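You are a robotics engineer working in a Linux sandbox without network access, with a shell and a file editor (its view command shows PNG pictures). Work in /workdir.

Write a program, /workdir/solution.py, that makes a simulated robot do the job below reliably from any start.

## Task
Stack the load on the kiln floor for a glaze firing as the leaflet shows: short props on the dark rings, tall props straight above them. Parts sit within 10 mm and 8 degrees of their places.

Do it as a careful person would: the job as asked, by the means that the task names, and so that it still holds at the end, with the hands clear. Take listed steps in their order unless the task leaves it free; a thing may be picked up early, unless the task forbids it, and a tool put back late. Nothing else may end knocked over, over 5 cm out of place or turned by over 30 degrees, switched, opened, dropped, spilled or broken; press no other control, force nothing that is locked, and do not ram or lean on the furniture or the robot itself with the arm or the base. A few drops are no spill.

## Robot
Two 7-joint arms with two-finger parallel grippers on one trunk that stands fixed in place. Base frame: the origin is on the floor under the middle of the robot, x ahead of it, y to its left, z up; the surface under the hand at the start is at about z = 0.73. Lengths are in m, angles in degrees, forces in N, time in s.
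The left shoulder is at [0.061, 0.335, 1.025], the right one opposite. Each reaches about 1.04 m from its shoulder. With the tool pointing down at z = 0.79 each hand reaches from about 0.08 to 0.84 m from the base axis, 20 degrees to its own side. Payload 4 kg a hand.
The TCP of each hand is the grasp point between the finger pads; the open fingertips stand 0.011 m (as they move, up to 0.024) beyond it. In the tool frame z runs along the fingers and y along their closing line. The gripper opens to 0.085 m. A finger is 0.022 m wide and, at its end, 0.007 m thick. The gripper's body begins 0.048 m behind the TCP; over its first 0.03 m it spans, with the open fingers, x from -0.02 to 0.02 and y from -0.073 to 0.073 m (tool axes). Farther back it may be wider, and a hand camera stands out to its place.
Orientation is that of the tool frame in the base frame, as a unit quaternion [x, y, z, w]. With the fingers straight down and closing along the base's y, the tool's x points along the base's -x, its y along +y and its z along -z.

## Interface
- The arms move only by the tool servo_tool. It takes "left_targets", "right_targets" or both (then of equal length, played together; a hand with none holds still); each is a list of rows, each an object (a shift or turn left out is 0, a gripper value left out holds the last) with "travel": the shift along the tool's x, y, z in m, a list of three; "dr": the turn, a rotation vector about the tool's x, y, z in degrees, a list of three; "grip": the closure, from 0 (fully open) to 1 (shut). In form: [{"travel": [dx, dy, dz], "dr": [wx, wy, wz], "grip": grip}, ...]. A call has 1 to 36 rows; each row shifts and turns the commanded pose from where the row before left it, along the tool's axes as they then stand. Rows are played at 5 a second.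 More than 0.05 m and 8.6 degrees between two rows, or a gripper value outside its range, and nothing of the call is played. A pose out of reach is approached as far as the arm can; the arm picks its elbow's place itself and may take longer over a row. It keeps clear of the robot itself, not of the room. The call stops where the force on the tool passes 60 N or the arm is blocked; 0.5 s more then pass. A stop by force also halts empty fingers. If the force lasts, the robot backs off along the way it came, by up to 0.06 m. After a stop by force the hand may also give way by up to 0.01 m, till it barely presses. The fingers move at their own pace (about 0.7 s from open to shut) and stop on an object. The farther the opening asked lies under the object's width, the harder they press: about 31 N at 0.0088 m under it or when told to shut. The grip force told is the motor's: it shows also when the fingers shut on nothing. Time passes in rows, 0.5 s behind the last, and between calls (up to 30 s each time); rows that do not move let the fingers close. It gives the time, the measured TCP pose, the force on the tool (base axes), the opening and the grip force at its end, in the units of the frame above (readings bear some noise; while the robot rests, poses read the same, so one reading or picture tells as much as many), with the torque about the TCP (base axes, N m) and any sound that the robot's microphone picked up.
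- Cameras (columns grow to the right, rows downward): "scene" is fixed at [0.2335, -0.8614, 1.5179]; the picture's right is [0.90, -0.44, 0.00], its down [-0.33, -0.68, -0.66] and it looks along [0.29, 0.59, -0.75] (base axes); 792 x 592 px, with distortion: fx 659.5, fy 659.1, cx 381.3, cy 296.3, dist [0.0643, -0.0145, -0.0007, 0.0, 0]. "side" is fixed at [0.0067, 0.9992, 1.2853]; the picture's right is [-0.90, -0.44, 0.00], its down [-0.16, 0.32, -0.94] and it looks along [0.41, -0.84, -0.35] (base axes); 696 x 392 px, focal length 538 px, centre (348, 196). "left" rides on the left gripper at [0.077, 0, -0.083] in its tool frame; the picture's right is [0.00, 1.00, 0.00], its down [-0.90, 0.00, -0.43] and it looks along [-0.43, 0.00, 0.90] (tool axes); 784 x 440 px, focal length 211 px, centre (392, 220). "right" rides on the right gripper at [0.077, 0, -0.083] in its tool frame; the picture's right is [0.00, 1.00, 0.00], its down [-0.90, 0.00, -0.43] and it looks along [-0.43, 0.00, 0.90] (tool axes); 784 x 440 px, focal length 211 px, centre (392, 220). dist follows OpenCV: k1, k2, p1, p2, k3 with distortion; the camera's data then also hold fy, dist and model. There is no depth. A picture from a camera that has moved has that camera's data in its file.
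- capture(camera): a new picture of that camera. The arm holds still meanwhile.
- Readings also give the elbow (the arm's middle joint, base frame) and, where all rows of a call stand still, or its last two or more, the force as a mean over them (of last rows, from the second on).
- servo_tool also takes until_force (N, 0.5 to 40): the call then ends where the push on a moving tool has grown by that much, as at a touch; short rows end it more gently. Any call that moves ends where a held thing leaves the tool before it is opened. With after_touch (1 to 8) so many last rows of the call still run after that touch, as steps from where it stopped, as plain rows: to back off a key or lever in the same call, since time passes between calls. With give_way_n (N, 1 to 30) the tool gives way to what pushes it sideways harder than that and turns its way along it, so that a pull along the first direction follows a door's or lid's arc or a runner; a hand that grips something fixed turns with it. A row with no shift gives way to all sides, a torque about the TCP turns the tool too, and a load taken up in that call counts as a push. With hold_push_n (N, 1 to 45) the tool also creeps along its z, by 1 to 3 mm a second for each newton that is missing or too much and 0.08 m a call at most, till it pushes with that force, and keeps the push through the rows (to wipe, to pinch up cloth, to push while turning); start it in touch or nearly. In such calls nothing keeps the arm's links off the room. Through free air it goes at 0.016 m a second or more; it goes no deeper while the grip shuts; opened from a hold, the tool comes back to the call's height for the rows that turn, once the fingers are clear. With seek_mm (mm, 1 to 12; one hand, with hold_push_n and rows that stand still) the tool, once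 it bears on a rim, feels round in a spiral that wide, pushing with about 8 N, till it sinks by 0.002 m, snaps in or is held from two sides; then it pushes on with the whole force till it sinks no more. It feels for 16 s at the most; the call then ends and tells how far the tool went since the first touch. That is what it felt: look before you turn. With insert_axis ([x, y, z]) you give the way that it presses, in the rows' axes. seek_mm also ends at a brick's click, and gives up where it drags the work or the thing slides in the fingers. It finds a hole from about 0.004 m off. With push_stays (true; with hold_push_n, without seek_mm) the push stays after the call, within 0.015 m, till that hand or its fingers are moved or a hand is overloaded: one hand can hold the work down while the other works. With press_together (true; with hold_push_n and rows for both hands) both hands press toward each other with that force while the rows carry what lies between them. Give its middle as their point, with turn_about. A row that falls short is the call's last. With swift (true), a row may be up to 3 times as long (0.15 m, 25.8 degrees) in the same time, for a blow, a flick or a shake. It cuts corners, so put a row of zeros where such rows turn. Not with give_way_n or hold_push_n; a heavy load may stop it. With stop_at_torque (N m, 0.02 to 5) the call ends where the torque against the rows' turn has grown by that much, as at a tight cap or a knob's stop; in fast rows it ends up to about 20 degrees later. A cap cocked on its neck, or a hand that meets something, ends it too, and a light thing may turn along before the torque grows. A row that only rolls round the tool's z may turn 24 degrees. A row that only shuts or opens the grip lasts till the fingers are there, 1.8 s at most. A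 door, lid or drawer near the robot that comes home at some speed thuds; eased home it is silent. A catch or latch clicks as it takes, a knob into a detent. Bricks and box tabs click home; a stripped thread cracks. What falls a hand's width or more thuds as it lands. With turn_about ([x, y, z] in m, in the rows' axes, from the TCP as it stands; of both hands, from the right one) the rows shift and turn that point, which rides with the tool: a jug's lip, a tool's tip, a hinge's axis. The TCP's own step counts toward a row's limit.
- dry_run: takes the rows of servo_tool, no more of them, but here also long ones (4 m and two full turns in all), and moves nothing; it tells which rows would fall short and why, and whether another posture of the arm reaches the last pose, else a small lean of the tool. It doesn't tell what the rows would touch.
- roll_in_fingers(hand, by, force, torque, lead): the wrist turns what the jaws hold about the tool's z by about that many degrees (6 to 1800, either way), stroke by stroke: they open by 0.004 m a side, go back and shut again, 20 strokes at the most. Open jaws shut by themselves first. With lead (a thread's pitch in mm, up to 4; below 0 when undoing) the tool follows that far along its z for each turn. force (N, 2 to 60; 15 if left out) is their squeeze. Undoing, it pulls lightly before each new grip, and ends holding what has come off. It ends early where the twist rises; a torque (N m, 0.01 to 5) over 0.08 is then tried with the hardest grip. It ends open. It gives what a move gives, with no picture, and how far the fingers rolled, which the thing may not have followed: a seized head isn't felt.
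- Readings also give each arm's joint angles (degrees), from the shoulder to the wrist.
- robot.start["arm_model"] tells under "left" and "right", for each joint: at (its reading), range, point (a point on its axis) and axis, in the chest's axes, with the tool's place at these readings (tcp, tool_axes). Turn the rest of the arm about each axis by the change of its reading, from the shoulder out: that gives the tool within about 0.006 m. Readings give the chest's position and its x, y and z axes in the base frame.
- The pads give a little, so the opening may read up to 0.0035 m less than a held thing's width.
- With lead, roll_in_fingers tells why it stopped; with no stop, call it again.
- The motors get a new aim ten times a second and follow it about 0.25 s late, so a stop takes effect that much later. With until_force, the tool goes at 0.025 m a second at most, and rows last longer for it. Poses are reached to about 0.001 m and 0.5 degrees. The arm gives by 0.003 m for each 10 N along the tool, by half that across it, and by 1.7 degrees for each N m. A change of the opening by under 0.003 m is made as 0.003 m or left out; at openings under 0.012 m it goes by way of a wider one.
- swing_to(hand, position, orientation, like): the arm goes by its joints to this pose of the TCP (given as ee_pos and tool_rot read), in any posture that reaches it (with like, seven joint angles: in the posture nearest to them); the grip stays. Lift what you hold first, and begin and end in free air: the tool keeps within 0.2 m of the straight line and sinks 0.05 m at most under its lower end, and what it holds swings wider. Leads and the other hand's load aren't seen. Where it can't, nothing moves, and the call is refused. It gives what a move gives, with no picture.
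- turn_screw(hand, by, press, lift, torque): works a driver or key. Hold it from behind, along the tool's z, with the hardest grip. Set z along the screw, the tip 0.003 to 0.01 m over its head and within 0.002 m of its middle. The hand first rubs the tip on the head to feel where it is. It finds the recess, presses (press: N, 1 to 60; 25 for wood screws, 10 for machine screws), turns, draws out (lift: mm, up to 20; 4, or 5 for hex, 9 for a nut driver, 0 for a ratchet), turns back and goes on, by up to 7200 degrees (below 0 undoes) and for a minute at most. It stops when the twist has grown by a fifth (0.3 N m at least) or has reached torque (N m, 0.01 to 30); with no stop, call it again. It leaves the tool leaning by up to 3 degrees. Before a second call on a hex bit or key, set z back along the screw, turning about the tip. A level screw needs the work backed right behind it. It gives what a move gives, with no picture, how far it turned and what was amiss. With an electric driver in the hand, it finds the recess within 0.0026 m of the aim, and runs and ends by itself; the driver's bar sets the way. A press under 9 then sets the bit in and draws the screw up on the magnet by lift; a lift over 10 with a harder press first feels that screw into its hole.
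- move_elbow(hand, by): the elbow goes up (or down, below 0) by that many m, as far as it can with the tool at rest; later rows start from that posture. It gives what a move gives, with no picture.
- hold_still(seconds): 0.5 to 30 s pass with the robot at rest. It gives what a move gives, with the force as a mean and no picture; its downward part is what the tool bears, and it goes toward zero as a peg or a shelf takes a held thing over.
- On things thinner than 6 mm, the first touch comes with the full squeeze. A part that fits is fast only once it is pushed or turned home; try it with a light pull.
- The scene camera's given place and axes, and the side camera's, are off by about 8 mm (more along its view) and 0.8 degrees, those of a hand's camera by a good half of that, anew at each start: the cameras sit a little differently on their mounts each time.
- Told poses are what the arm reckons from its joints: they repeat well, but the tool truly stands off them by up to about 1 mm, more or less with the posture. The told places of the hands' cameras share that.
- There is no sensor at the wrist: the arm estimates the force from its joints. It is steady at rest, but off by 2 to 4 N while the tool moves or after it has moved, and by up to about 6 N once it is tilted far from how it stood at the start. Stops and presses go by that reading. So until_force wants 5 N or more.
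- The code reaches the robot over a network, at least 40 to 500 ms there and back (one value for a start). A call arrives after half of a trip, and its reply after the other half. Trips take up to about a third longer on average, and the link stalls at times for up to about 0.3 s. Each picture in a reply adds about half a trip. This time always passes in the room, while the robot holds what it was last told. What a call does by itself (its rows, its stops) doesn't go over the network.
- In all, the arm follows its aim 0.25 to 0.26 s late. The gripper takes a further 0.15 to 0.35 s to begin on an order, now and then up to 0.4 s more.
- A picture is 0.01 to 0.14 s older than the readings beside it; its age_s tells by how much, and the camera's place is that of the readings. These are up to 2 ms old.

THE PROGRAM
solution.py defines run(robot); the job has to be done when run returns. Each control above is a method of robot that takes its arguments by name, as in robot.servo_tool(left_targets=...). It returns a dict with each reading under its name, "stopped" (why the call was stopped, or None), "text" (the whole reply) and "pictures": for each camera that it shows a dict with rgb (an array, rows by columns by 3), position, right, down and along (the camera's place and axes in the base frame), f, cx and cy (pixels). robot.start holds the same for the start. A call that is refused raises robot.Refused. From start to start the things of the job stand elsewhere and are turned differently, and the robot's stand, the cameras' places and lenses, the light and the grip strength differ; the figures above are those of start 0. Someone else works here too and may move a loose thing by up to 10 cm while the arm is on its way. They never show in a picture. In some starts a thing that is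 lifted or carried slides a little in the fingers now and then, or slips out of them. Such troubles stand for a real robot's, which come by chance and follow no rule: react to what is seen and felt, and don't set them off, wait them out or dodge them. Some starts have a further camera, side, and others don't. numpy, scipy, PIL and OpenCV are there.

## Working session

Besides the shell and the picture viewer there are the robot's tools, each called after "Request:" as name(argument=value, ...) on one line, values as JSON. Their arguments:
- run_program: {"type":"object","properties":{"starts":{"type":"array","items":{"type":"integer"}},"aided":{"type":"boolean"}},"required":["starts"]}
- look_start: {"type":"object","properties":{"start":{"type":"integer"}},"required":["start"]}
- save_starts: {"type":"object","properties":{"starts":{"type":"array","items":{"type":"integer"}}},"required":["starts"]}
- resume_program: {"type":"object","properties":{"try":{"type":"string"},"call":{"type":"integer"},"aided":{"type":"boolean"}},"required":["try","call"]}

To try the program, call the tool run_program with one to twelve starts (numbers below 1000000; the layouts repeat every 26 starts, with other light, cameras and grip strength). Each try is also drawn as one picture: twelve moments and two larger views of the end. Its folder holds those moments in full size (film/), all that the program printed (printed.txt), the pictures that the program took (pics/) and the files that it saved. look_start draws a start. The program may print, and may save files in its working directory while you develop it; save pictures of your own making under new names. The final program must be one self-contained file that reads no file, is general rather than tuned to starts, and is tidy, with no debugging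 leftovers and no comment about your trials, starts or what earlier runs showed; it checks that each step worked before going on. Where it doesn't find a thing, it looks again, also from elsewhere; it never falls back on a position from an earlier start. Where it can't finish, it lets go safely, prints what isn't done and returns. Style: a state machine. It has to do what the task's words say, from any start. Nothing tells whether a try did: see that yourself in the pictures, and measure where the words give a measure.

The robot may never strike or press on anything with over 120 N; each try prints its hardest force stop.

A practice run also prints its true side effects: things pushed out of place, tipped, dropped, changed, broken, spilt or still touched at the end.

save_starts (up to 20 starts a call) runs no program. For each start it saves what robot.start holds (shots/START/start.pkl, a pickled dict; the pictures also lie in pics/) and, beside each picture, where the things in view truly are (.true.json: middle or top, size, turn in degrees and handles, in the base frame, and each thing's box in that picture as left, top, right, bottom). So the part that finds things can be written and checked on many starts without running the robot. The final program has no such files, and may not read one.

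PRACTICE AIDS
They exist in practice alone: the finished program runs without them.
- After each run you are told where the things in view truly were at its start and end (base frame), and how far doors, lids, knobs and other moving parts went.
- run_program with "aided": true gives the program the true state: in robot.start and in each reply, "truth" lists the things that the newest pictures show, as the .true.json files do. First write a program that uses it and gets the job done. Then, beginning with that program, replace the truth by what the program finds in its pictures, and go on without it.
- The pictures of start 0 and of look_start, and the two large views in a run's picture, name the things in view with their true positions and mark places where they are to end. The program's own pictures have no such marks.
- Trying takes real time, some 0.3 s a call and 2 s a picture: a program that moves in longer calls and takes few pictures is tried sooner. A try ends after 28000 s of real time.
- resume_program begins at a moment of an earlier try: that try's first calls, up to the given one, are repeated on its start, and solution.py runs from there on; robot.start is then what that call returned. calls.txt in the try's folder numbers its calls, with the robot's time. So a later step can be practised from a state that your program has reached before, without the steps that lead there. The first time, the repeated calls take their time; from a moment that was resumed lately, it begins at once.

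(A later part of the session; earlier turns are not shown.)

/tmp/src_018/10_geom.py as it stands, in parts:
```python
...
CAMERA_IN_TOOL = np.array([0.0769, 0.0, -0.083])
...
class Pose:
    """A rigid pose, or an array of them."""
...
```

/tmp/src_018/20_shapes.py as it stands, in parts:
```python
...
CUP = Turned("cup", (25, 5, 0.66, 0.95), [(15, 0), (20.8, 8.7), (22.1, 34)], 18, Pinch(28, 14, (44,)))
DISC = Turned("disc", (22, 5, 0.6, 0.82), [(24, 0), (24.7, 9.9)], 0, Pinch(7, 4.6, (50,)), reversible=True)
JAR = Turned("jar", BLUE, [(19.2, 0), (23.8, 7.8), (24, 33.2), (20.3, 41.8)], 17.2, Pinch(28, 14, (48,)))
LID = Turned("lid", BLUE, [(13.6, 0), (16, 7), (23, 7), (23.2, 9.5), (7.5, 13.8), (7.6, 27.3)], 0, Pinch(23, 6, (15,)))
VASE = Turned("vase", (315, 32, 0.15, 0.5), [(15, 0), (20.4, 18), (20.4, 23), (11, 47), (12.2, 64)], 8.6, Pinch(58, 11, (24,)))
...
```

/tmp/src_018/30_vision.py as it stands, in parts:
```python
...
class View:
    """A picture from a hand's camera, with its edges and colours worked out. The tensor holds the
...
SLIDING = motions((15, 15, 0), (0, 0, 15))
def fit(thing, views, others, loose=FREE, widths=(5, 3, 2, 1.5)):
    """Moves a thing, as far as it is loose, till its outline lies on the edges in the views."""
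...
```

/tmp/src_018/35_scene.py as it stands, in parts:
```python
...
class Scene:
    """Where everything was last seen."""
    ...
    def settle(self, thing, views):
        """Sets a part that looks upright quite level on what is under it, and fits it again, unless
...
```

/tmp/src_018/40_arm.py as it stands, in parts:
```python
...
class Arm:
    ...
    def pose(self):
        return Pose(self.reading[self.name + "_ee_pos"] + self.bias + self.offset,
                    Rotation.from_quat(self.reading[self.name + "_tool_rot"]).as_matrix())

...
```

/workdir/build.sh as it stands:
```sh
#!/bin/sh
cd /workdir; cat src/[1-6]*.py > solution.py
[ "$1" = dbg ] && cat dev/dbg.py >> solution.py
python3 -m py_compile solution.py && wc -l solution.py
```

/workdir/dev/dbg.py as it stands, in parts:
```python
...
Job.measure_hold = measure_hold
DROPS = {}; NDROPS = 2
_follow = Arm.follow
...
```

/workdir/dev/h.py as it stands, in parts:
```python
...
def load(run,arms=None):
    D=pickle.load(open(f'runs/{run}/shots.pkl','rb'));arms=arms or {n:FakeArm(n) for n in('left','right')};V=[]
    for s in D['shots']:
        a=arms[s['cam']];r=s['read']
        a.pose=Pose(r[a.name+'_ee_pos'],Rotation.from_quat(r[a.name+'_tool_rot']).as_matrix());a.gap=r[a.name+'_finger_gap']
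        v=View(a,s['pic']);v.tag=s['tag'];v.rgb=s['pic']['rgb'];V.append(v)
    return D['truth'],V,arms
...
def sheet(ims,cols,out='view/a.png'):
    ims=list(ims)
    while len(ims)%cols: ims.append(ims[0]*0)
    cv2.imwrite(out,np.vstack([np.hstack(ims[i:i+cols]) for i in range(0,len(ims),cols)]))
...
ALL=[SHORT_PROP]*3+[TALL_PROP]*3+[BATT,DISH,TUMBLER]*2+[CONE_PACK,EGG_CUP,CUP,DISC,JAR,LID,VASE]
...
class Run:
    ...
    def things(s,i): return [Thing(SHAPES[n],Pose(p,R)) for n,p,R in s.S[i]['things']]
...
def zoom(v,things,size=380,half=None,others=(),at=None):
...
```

View /workdir/runs/019_start112/film.png

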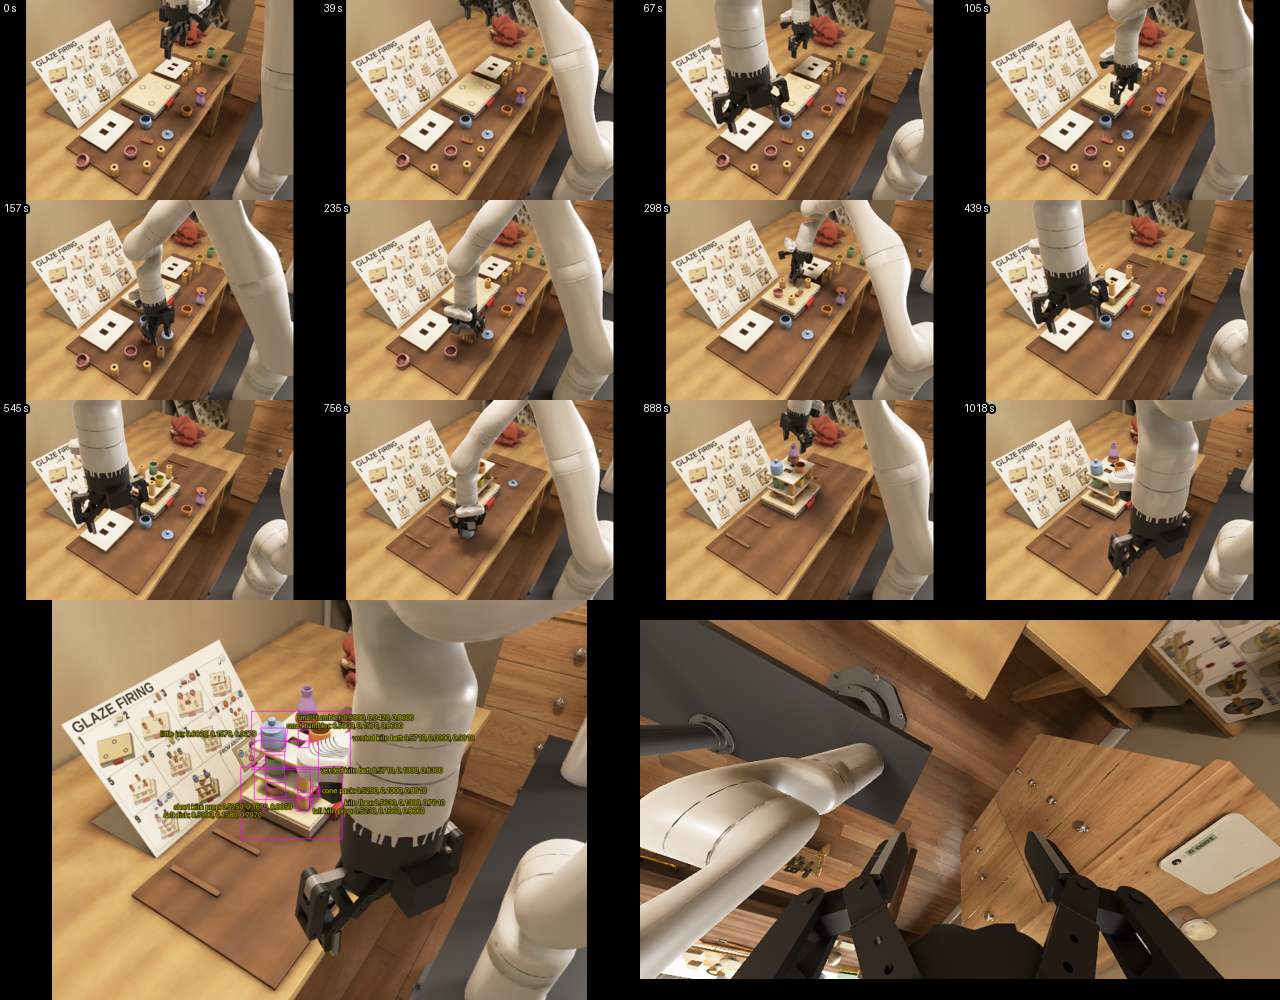

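```bash
cd /workdir && cat runs/019_start104/pics/452_right.json | head -c 900; echo; cat > dev/top.py <<'E'
import sys,glob,json,os,cv2,numpy as np
ims=[]
for d in sorted(glob.glob('runs/%s_*'%sys.argv[1]),key=lambda s:int(s.split('start')[1])):
    fs=sorted(f for f in glob.glob(d+'/pics/*.png') if not os.path.basename(f).startswith('000_'))
    fs.sort(key=lambda f:int(os.path.basename(f).split('_')[0]))
    row=[]
    for f in fs[-3::2]:
        im=cv2.imread(f)[10:330,232:552].copy();cv2.putText(im,d.split('start')[1],(2,16),0,.6,(0,255,255),2);ims.append(im)
while len(ims)%4: ims.append(ims[0]*0)
cv2.imwrite('view/a.png',np.vstack([np.hstack(ims[i:i+4]) for i in range(0,len(ims),4)]))
E
python3 dev/top.py 019
```

```text
{"position": [0.5141, -0.044, 1.1149], "right": [0.9498, 0.2382, 0.2028], "down": [0.1463, -0.9111, 0.3853], "along": [0.2765, -0.3363, -0.9002], "f": 211.3, "cx": 392.0, "cy": 220.0, "age_s": 0.031}
```

View /workdir/view/a.png

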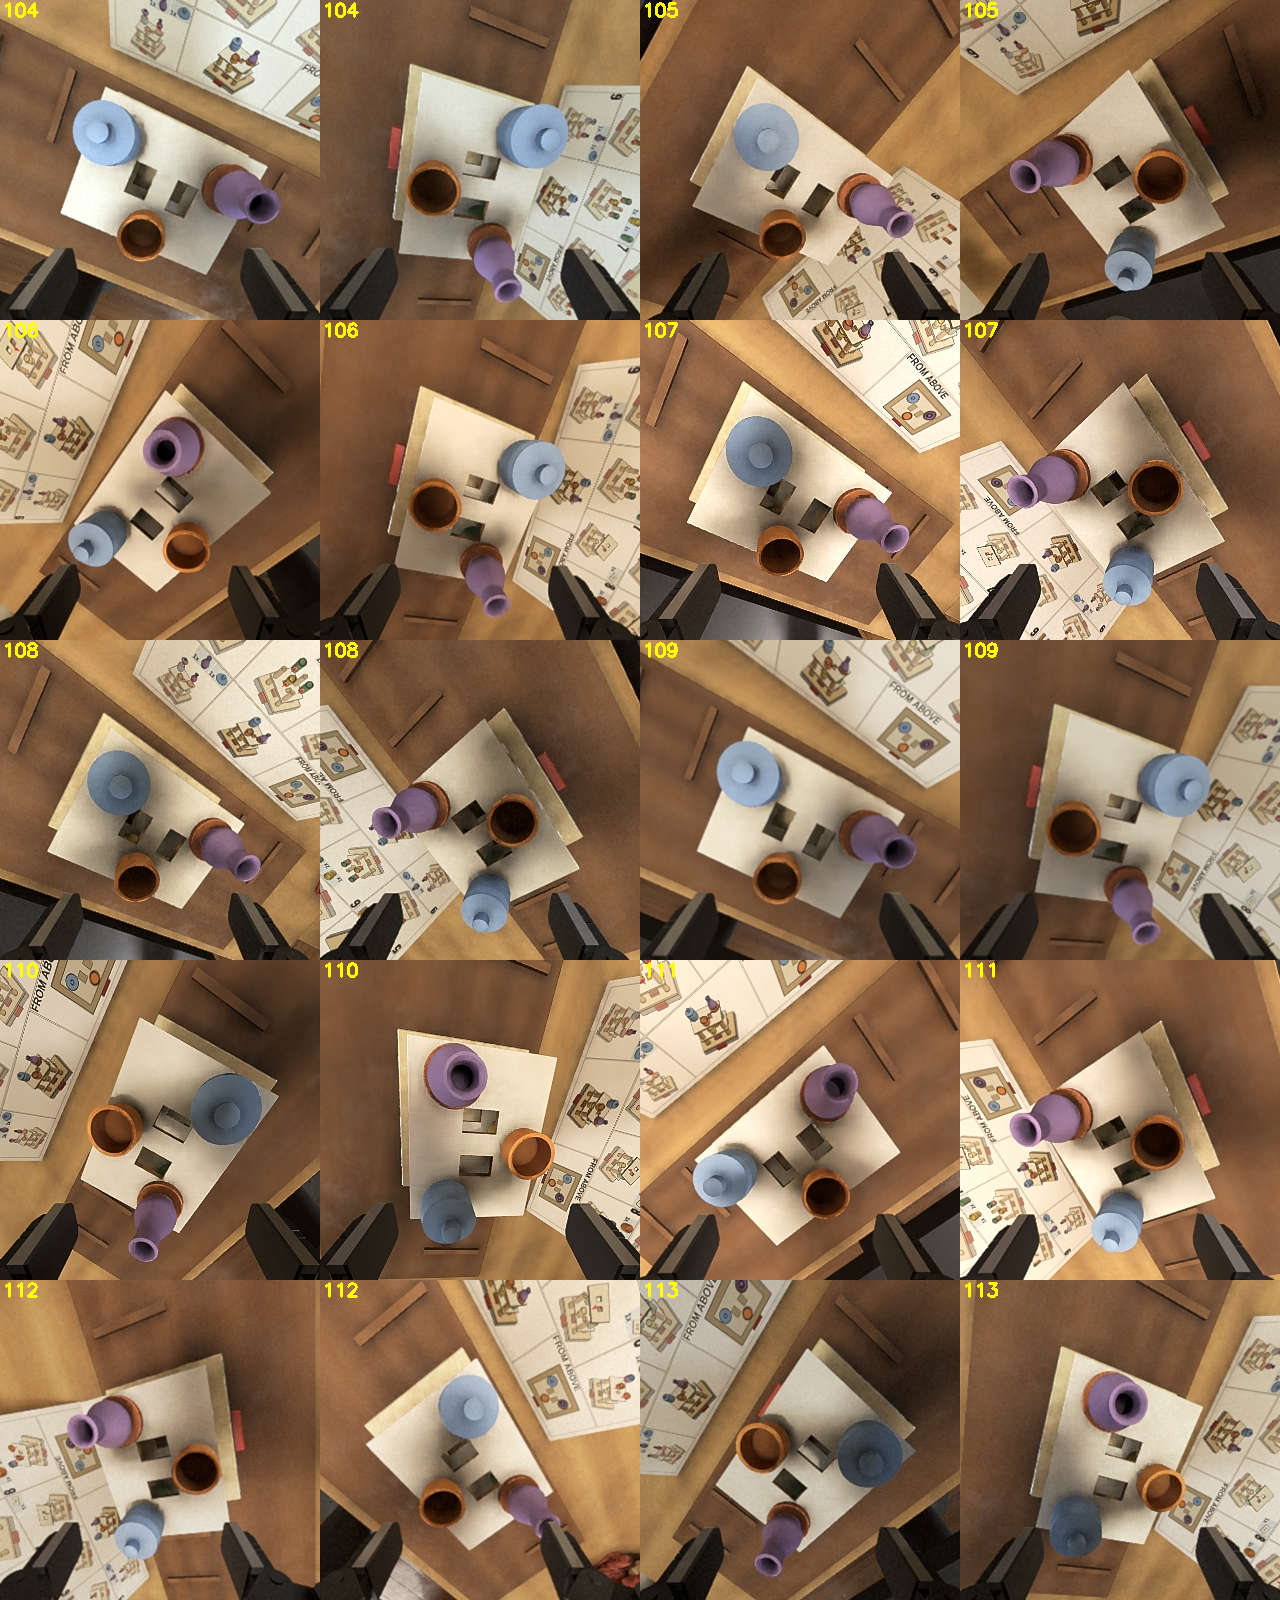

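```bash
cd /workdir && head -5 runs/019_start112/calls.txt | cut -c1-250; grep -n -i "stop" runs/019_start112/calls.txt | cut -c1-250 | head; awk 'NR>395' runs/019_start112/calls.txt | grep -v dry_run | cut -c1-110 | awk 'NR%2==0' | head -80
```

```text
1 1.2 s servo_tool
2 6.2 s servo_tool
3 7.4 s servo_tool
4 12.6 s servo_tool
5 17.8 s servo_tool
397 694.7 s capture
399 698.8 s capture
401 703.0 s capture
403 709.4 s capture
407 714.1 s capture
409 716.4 s capture
411 719.3 s servo_tool
413 725.1 s servo_tool
415 727.3 s servo_tool
417 730.5 s servo_tool
421 739.4 s servo_tool
423 741.3 s capture
425 744.0 s capture
427 747.4 s servo_tool
429 747.6 s capture
431 750.7 s servo_tool
433 755.6 s servo_tool
435 757.8 s servo_tool
437 760.9 s servo_tool
439 766.3 s servo_tool
441 772.7 s servo_tool
443 776.9 s servo_tool
447 781.4 s servo_tool
449 783.9 s servo_tool
451 785.7 s servo_tool
453 787.1 s capture
455 792.8 s capture
457 796.5 s servo_tool
459 798.2 s capture
463 804.0 s capture
465 805.6 s capture
467 808.4 s capture
469 811.8 s servo_tool
471 819.6 s servo_tool
473 821.8 s servo_tool
475 825.0 s servo_tool
479 830.9 s servo_tool
481 834.0 s servo_tool
483 836.3 s servo_tool
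485 837.6 s capture
487 842.6 s capture
489 846.1 s servo_tool
491 847.8 s capture
495 853.8 s capture
497 855.4 s capture
499 857.6 s capture
501 860.5 s servo_tool
503 868.0 s servo_tool
505 870.1 s servo_tool
507 873.2 s servo_tool
509 877.0 s servo_tool
511 881.2 s servo_tool
513 887.6 s servo_tool
517 897.6 s servo_tool
519 899.9 s servo_tool
521 901.6 s servo_tool
523 902.9 s capture
525 913.5 s servo_tool
527 915.7 s servo_tool
529 918.7 s servo_tool
533 927.7 s servo_tool
535 930.0 s capture
537 932.9 s capture
539 936.3 s servo_tool
541 936.6 s capture
543 943.6 s capture
545 948.1 s servo_tool
547 949.8 s capture
551 957.4 s capture
553 961.7 s capture
555 965.9 s capture
557 970.0 s capture
561 977.4 s capture
563 979.0 s capture
565 981.1 s capture
567 984.0 s servo_tool
569 990.0 s servo_tool
571 992.2 s servo_tool
573 995.2 s servo_tool
575 998.7 s servo_tool
```

```bash
cd /workdir && cat > dev/seq.py <<'E'
import sys,glob,os,cv2,numpy as np
d=sorted(glob.glob('runs/%s*'%sys.argv[1]),key=len)[0];a,b=int(sys.argv[2]),int(sys.argv[3])
fs=sorted((f for f in glob.glob(d+'/pics/*.png') if not os.path.basename(f).startswith('000_')),key=lambda f:int(os.path.basename(f).split('_')[0]))
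ims=[]
for i,f in enumerate(fs):
    n=int(os.path.basename(f).split('_')[0])
    if a<=n<=b:
        im=cv2.resize(cv2.imread(f)[60:380,232:552],(213,213),interpolation=cv2.INTER_AREA);cv2.putText(im,'%d/%d'%(i,n),(2,14),0,.5,(0,255,255),1);ims.append(im)
print(len(ims),len(fs),fs[-1])
while len(ims)%7: ims.append(ims[0]*0)
cv2.imwrite('view/a.png',np.vstack([np.hstack(ims[i:i+7]) for i in range(0,len(ims),7)]))
E
python3 dev/seq.py 019_start112 455 700
```

```text
62 210 runs/019_start112/pics/631_left.png
```

View /workdir/view/a.png

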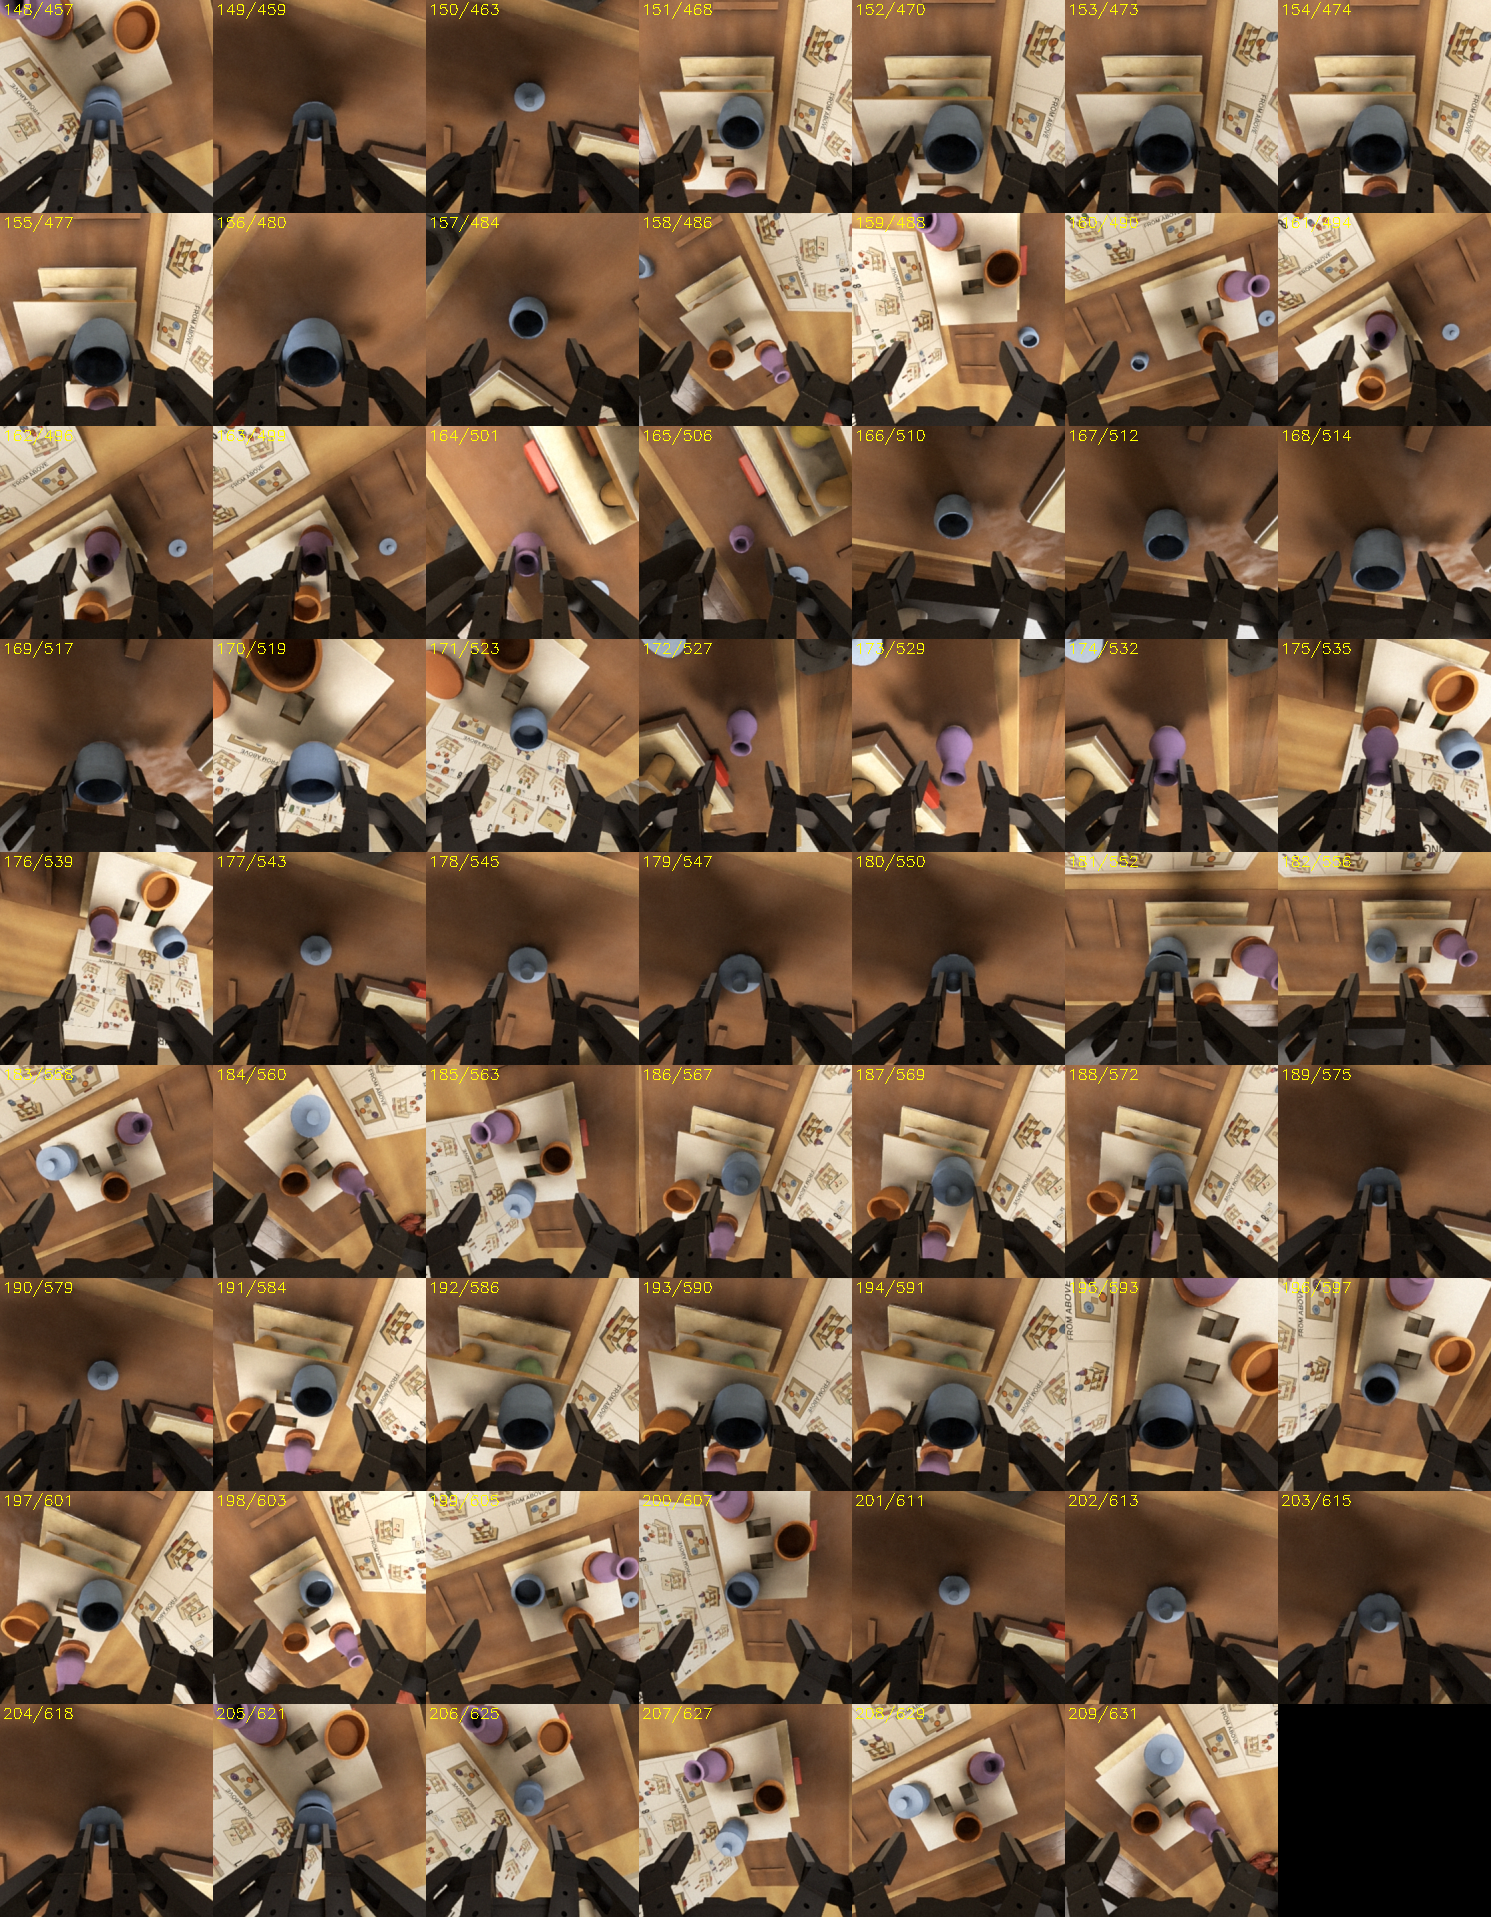

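```bash
cd /workdir && cp solution.py /tmp/solution_019.py && sed -i 's/NDROPS = 2/NDROPS = 0/' dev/dbg.py && ./build.sh dbg
```

```text
1853 solution.py
```

Request:
run_program(starts=[112,108], aided=true)

```text
start 112: the program ran to its end; ended at 772 s after 423 calls; force stops 0; side effects: none; picture: runs/020_start112/film.png
truly, at the start (base frame, m): kiln floor middle [0.563, 0.1, 0.761], turned -90.0 degrees; short kiln prop middle [0.459, 0.483, 0.76], turned 39.0 degrees; short kiln prop middle [0.377, 0.414, 0.76], turned 43.0 degrees; short kiln prop middle [0.37, 0.338, 0.76], turned -23.0 degrees; vented kiln batt middle [0.605, 0.355, 0.751], turned -90.0 degrees; tall kiln prop middle [0.484, -0.195, 0.77], turned 177.0 degrees; tall kiln prop middle [0.497, -0.077, 0.77], turned 180.0 degrees; tall kiln prop middle [0.497, -0.129, 0.77], turned -140.0 degrees; vented kiln batt middle [0.605, -0.155, 0.751], turned -90.0 degrees; salt dish middle [0.581, 0.509, 0.749], turned 108.0 degrees; small tumbler middle [0.405, -0.361, 0.755], turned -123.0 degrees; salt dish middle [0.462, 0.394, 0.752], turned -128.0 degrees; small tumbler middle [0.496, -0.393, 0.755], turned 136.0 degrees; cone pack middle [0.447, 0.314, 0.756], turned 12.0 degrees; egg cup middle [0.516, -0.284, 0.76], turned 76.0 degrees; little jar middle [0.497, 0.251, 0.76], turned -93.0 degrees
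truly, at the end (base frame, m): kiln floor middle [0.563, 0.1, 0.761], turned -90.0 degrees; short kiln prop middle [0.62, 0.101, 0.805], turned -173.0 degrees; short kiln prop middle [0.524, 0.035, 0.805], turned -91.0 degrees; short kiln prop middle [0.525, 0.166, 0.805], turned -23.0 degrees; vented kiln batt middle [0.572, 0.1, 0.901], turned -90.0 degrees; tall kiln prop middle [0.62, 0.1, 0.866], turned 87.0 degrees; tall kiln prop middle [0.525, 0.166, 0.866], turned 150.0 degrees; tall kiln prop middle [0.524, 0.034, 0.866], turned -19.0 degrees; vented kiln batt middle [0.573, 0.1, 0.83], turned 90.0 degrees; salt dish middle [0.601, 0.042, 0.797], turned 61.0 degrees; small tumbler middle [0.6, 0.158, 0.86], turned -166.0 degrees; salt dish middle [0.599, 0.158, 0.797], turned -145.0 degrees; small tumbler middle [0.6, 0.042, 0.86], turned 90.0 degrees; cone pack middle [0.529, 0.1, 0.801], turned -90.0 degrees; egg cup middle [0.53, 0.1, 0.856], turned 45.0 degrees; little jar middle [0.6, 0.158, 0.927], turned 44.0 degrees
The load is stacked.
t 772 calls 423 pics 151 real 442 cpu 39 mem 302

start 108: the program ran to its end; ended at 1050 s after 484 calls; force stops 0; side effects: none; picture: runs/020_start108/film.png
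truly, at the start (base frame, m): kiln floor middle [0.413, -0.05, 0.761], turned -90.0 degrees; short kiln prop middle [0.229, 0.315, 0.76], turned -104.0 degrees; short kiln prop middle [0.24, 0.265, 0.76], turned 42.0 degrees; short kiln prop middle [0.25, 0.19, 0.76], turned -90.0 degrees; vented kiln batt middle [0.455, 0.205, 0.751], turned -90.0 degrees; tall kiln prop middle [0.353, -0.318, 0.77], turned -115.0 degrees; tall kiln prop middle [0.258, -0.448, 0.77], turned 62.0 degrees; tall kiln prop middle [0.264, -0.348, 0.77], turned -123.0 degrees; vented kiln batt middle [0.455, -0.305, 0.751], turned -90.0 degrees; salt dish middle [0.389, 0.359, 0.749], turned -15.0 degrees; small tumbler middle [0.362, -0.502, 0.749], turned 4.0 degrees; salt dish middle [0.329, 0.242, 0.752], turned 72.0 degrees; small tumbler middle [0.405, -0.494, 0.749], turned 173.0 degrees; cone pack middle [0.238, 0.112, 0.756], turned -47.0 degrees; egg cup middle [0.24, -0.287, 0.76], turned -151.0 degrees; little jar middle [0.33, 0.14, 0.76], turned -90.0 degrees
truly, at the end (base frame, m): kiln floor middle [0.413, -0.05, 0.761], turned -90.0 degrees; short kiln prop middle [0.467, -0.049, 0.805], turned 92.0 degrees; short kiln prop middle [0.374, -0.115, 0.805], turned -137.0 degrees; short kiln prop middle [0.374, 0.018, 0.805], turned 105.0 degrees; vented kiln batt middle [0.42, -0.051, 0.83], turned -90.0 degrees; tall kiln prop middle [0.373, 0.017, 0.866], turned -161.0 degrees; tall kiln prop middle [0.468, -0.05, 0.866], turned -134.0 degrees; tall kiln prop middle [0.374, -0.115, 0.866], turned -138.0 degrees; vented kiln batt middle [0.421, -0.05, 0.901], turned -90.0 degrees; salt dish middle [0.449, -0.109, 0.797], turned -60.0 degrees; small tumbler middle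 [0.448, 0.007, 0.86], turned -12.0 degrees; salt dish middle [0.45, 0.009, 0.797], turned 71.0 degrees; small tumbler middle [0.448, -0.107, 0.86], turned 130.0 degrees; cone pack middle [0.378, -0.051, 0.801], turned -90.0 degrees; egg cup middle [0.378, -0.05, 0.856], turned 107.0 degrees; little jar middle [0.449, 0.008, 0.927], turned 105.0 degrees
The load is stacked.
t 1050 calls 484 pics 171 real 593 cpu 68 mem 302
```

```bash
cd /workdir && python3 dev/seq.py 019_start112 395 460 && grep -n "jar\|lid" runs/020_start112/log.txt | cut -c1-200 | tail -40
```

```text
23 210 runs/019_start112/pics/631_left.png
34:      fit review lid q 0.80/1.00 shown 2.6 moved [0.2,-0.0,1.4] 0.5 
35:      fit review jar q 0.82/0.96 shown 2.7 moved [-0.4,-0.2,0.3] 0.3  err[-0.5,-1.0,1.0] tilt 0/0
58:      fit review lid q 0.79/1.00 shown 2.7 moved [0.5,0.0,1.1] 0.8 
394:      fit recheck jar q 0.43/0.57 shown 0.6 moved [-0.9,-2.3,0.0] 0.0  err[-1.4,-3.3,0.7] tilt 0/0
518:  plan jar [496.5,250.0,760.7] tilt 0 left  [599.1,156.9,908.3] cost 1.1+0.9 lean 15/15 open 24/24 ease 30/47
521:      fit recheck jar q 0.78/0.89 shown 1.0 moved [0.2,0.2,0.0] 0.0  err[-0.3,-0.8,0.7] tilt 0/0
523:      fit recheck jar q 0.75/0.83 shown 1.0 moved [-0.0,0.1,0.0] 0.0  err[-0.3,-0.6,0.7] tilt 0/0
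526:      fit grasp jar q 0.74/0.79 shown 1.0 moved [0.1,-0.1,0.0] 0.0  err[-0.2,-0.7,0.7] tilt 0/0
531:      fit measure_hold jar q 0.78/0.68 shown 0.7 moved [0.2,-0.1,0.0] 0.0  err[-0.6,-0.2,1.3] tilt 0/1
537:      fit measure_hold jar q 0.76/1.00 shown 0.7 moved [0.1,-0.2,0.6] 0.0  err[-0.4,-1.2,1.0] tilt 0/0
542:      fit recheck jar q 0.72/1.00 shown 1.0 moved [1.1,-0.0,0.0] 0.0  err[0.2,-1.1,0.7] tilt 0/0
571:  plan lid [395.8,246.1,753.5] tilt 0 left  [600.2,156.9,943.3] cost 2.2+2.6 lean 0/0 open 24/24 ease 13/35
574:      fit recheck lid q 0.81/1.00 shown 1.0 moved [0.2,0.1,0.0] 0.0 
576:      fit recheck lid q 0.75/0.97 shown 0.9 moved [-0.1,0.2,0.0] 0.0 
579:      fit grasp lid q 0.68/0.95 shown 0.8 moved [-0.0,-0.3,0.0] 0.0 
584:      fit measure_hold lid q 0.67/0.93 shown 0.5 moved [-0.2,-0.1,-0.6] 0.0 
590:      fit measure_hold lid q 0.62/0.55 shown 0.5 moved [0.0,-0.1,-1.1] 0.0 
592:      fit set_down jar q 0.64/0.73 shown 0.6 moved [-0.1,0.1,0.0] 0.0  err[0.2,-1.0,0.7] tilt 0/0
596:      fit recheck lid q 0.56/1.00 shown 1.0 moved [1.0,0.4,0.0] 0.0 
606:      fit review lid q 0.63/1.00 shown 2.8 moved [-0.2,0.4,0.4] 1.4 
607:      fit review jar q 0.64/1.00 shown 1.5 moved [0.4,0.1,-2.5] 2.0  err[0.6,-0.8,-1.8] tilt 2/0
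628:END jar [-0.2,1.4,0.0] 0.0
630:END lid [-0.7,0.4,0.4] 0.0
```

View /workdir/view/a.png

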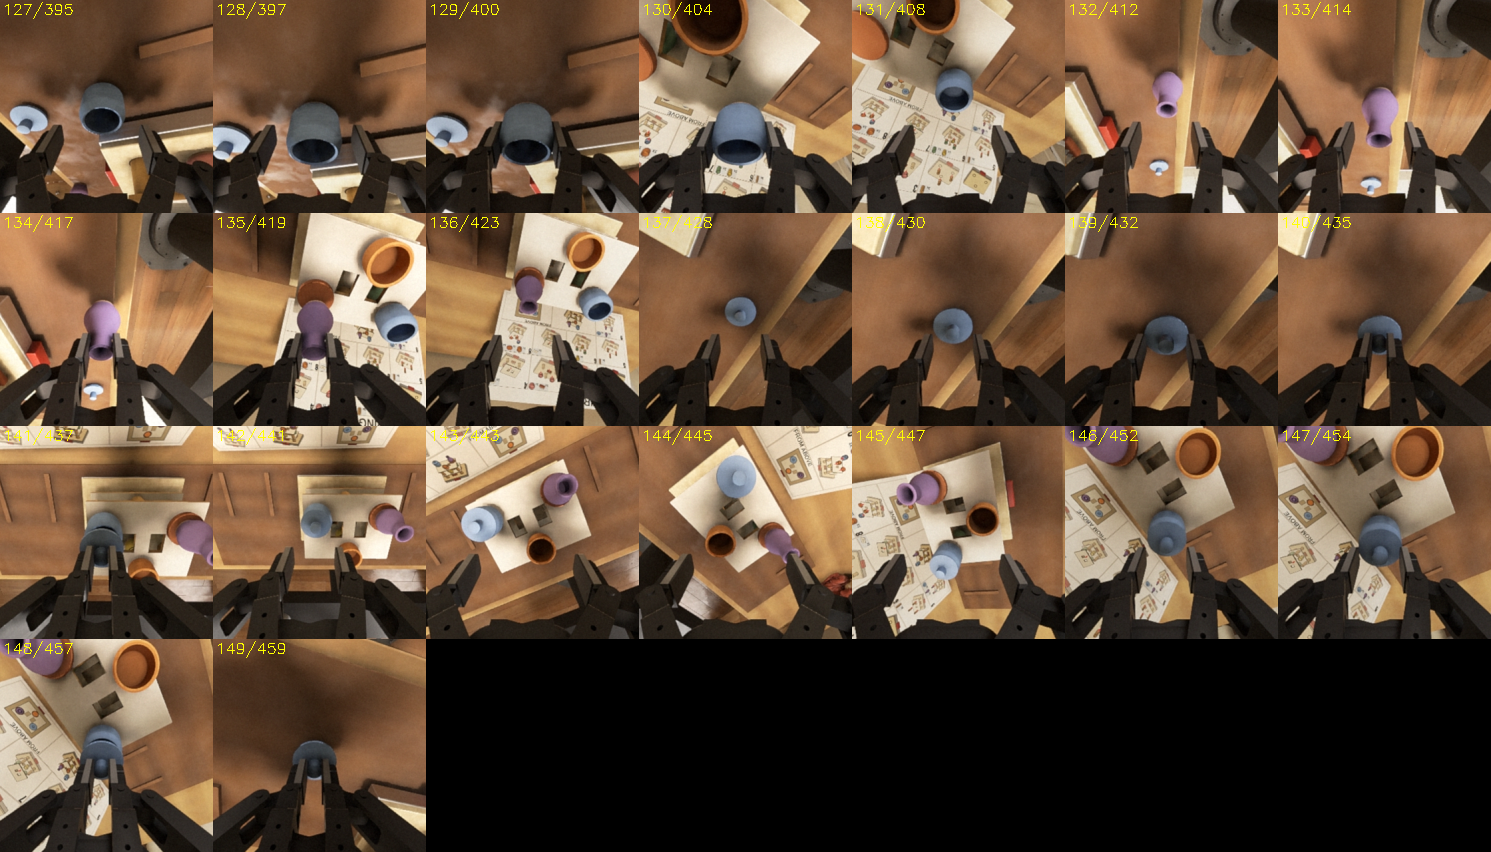

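```bash
cd /workdir && cat > dev/t11.py <<'E'
exec(open('dev/h.py').read());import json
R=Run('020_start112');d='runs/019_start112'
fs=sorted((f for f in glob.glob(d+'/pics/*.png') if not os.path.basename(f).startswith('000_')),key=lambda f:int(os.path.basename(f).split('_')[0]))
def view(i):
    p=json.load(open(fs[i][:-3]+'json'));a=R.arms[fs[i].split('_')[-1][:-4]]
    ax=np.transpose([p['right'],p['down'],p['along']]);T=ax@np.array([[0,1,0],[-.9,0,-.43],[-.43,0,.9]]);T=Rotation.from_matrix(T).as_matrix()
    a.pose=Pose(p['position']-T@CAMERA_IN_TOOL+a.offset,T);a.gap=.085;rgb=cv2.imread(fs[i])[:,:,::-1].copy();v=View(a,dict(p,rgb=rgb));v.rgb=rgb;v.i=i;return v
ims=[]
for ids in ([143,144,145],[183,184,185],[207,208,209]):
    V=[view(i) for i in ids];T=R.things(len(R.S)-3);sc=Scene(T[1]);sc.fixed=[t for t in T if t.shape not in ALL];sc.table=T[0];sc.board=T[2];sc.parts=[t for t in T if t.shape in ALL]
    for t in sc.parts:
        if t.shape in(JAR,LID,DISC,VASE,CUP):
            p0=t.pose.p;s=fit(t,V,sc.things(t));l=fit(t,V,sc.things(t),SLIDING)
            t.pose=s.thing.pose
            if t.shape is JAR: ims+=[zoom(v,[t],300,others=sc.things()) for v in V]
            tilt=t.tilt;sc.settle(t,V)
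            print(t.shape.name,'free %.2f %.1f'%(s.edges,s.shown),((s.thing.pose.p-p0)*1e3).round(1),'%.1f'%tilt,'level %.2f'%l.edges,((l.thing.pose.p-p0)*1e3).round(1),'->',((t.pose.p-p0)*1e3).round(1),'%.1f'%t.tilt)
sheet(ims,3)
E
python3 dev/t11.py
```

```text
disc free 0.81 1.6 [ 0.7 -1.3 -2.7] 12.0 level 0.81 [-0.4  0.1  0. ] -> [-0.4  0.1 -0. ] 0.0
cup free 0.84 3.0 [-0.7 -0.3 -0.2] 1.1 level 0.83 [-1.2 -0.4  0. ] -> [-1.2 -0.4 -0. ] 0.0
lid free 0.68 2.8 [-1.2  1.8  0.3] 1.2 level 0.67 [-0.9  1.9  0. ] -> [-0.9  1.8  0.3] 0.0
jar free 0.51 1.3 [ 0.  -4.3 -3.9] 9.2 level 0.76 [0.1 1.  0. ] -> [ 0.  1. -0.] 0.0
vase free 0.74 2.5 [-0.4  1.  -0.3] 0.3 level 0.73 [-0.3  0.9  0. ] -> [-0.3  0.9 -0.1] 0.0
disc free 0.78 1.6 [ 0.7 -1.4 -3. ] 12.0 level 0.79 [-0.5  0.1  0. ] -> [-0.5  0.1 -0. ] 0.0
cup free 0.80 3.0 [-0.8 -0.2 -0.1] 1.1 level 0.79 [-1.3 -0.4  0. ] -> [-1.3 -0.4 -0. ] 0.0
lid free 0.68 2.8 [-1.6  1.7  0.6] 1.6 level 0.66 [-1.3  1.7  0. ] -> [-1.3  1.6  0.6] 0.0
jar free 0.61 1.2 [ 0.4 -4.8 -4.8] 8.4 level 0.75 [-0.4  0.8  0. ] -> [-0.7 -0.6 -5. ] 0.0
vase free 0.73 2.5 [-1.2  1.  -0.6] 0.3 level 0.71 [-1.1  1.   0. ] -> [-1.1  1.  -0.1] 0.0
disc free 0.78 1.7 [ 0.4 -1.4 -3. ] 12.6 level 0.80 [-0.4  0.3  0. ] -> [-0.4  0.3 -0. ] 0.0
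cup free 0.83 3.0 [-0.7 -0.2 -0.1] 1.0 level 0.81 [-1.2 -0.3  0. ] -> [-1.2 -0.3 -0. ] 0.0
lid free 0.63 2.8 [0.5 0.4 0.4] 0.9 level 0.63 [0.7 0.5 0. ] -> [0.6 0.4 0.4] 0.0
jar free 0.74 1.2 [ 1.6 -0.   0.4] 1.5 level 0.77 [ 1.6 -0.3  0. ] -> [ 1.6 -0.3 -0. ] 0.0
vase free 0.71 2.6 [-1.3  1.  -0.6] 0.6 level 0.70 [-1.1  1.   0. ] -> [-1.1  1.  -0.1] 0.0
```

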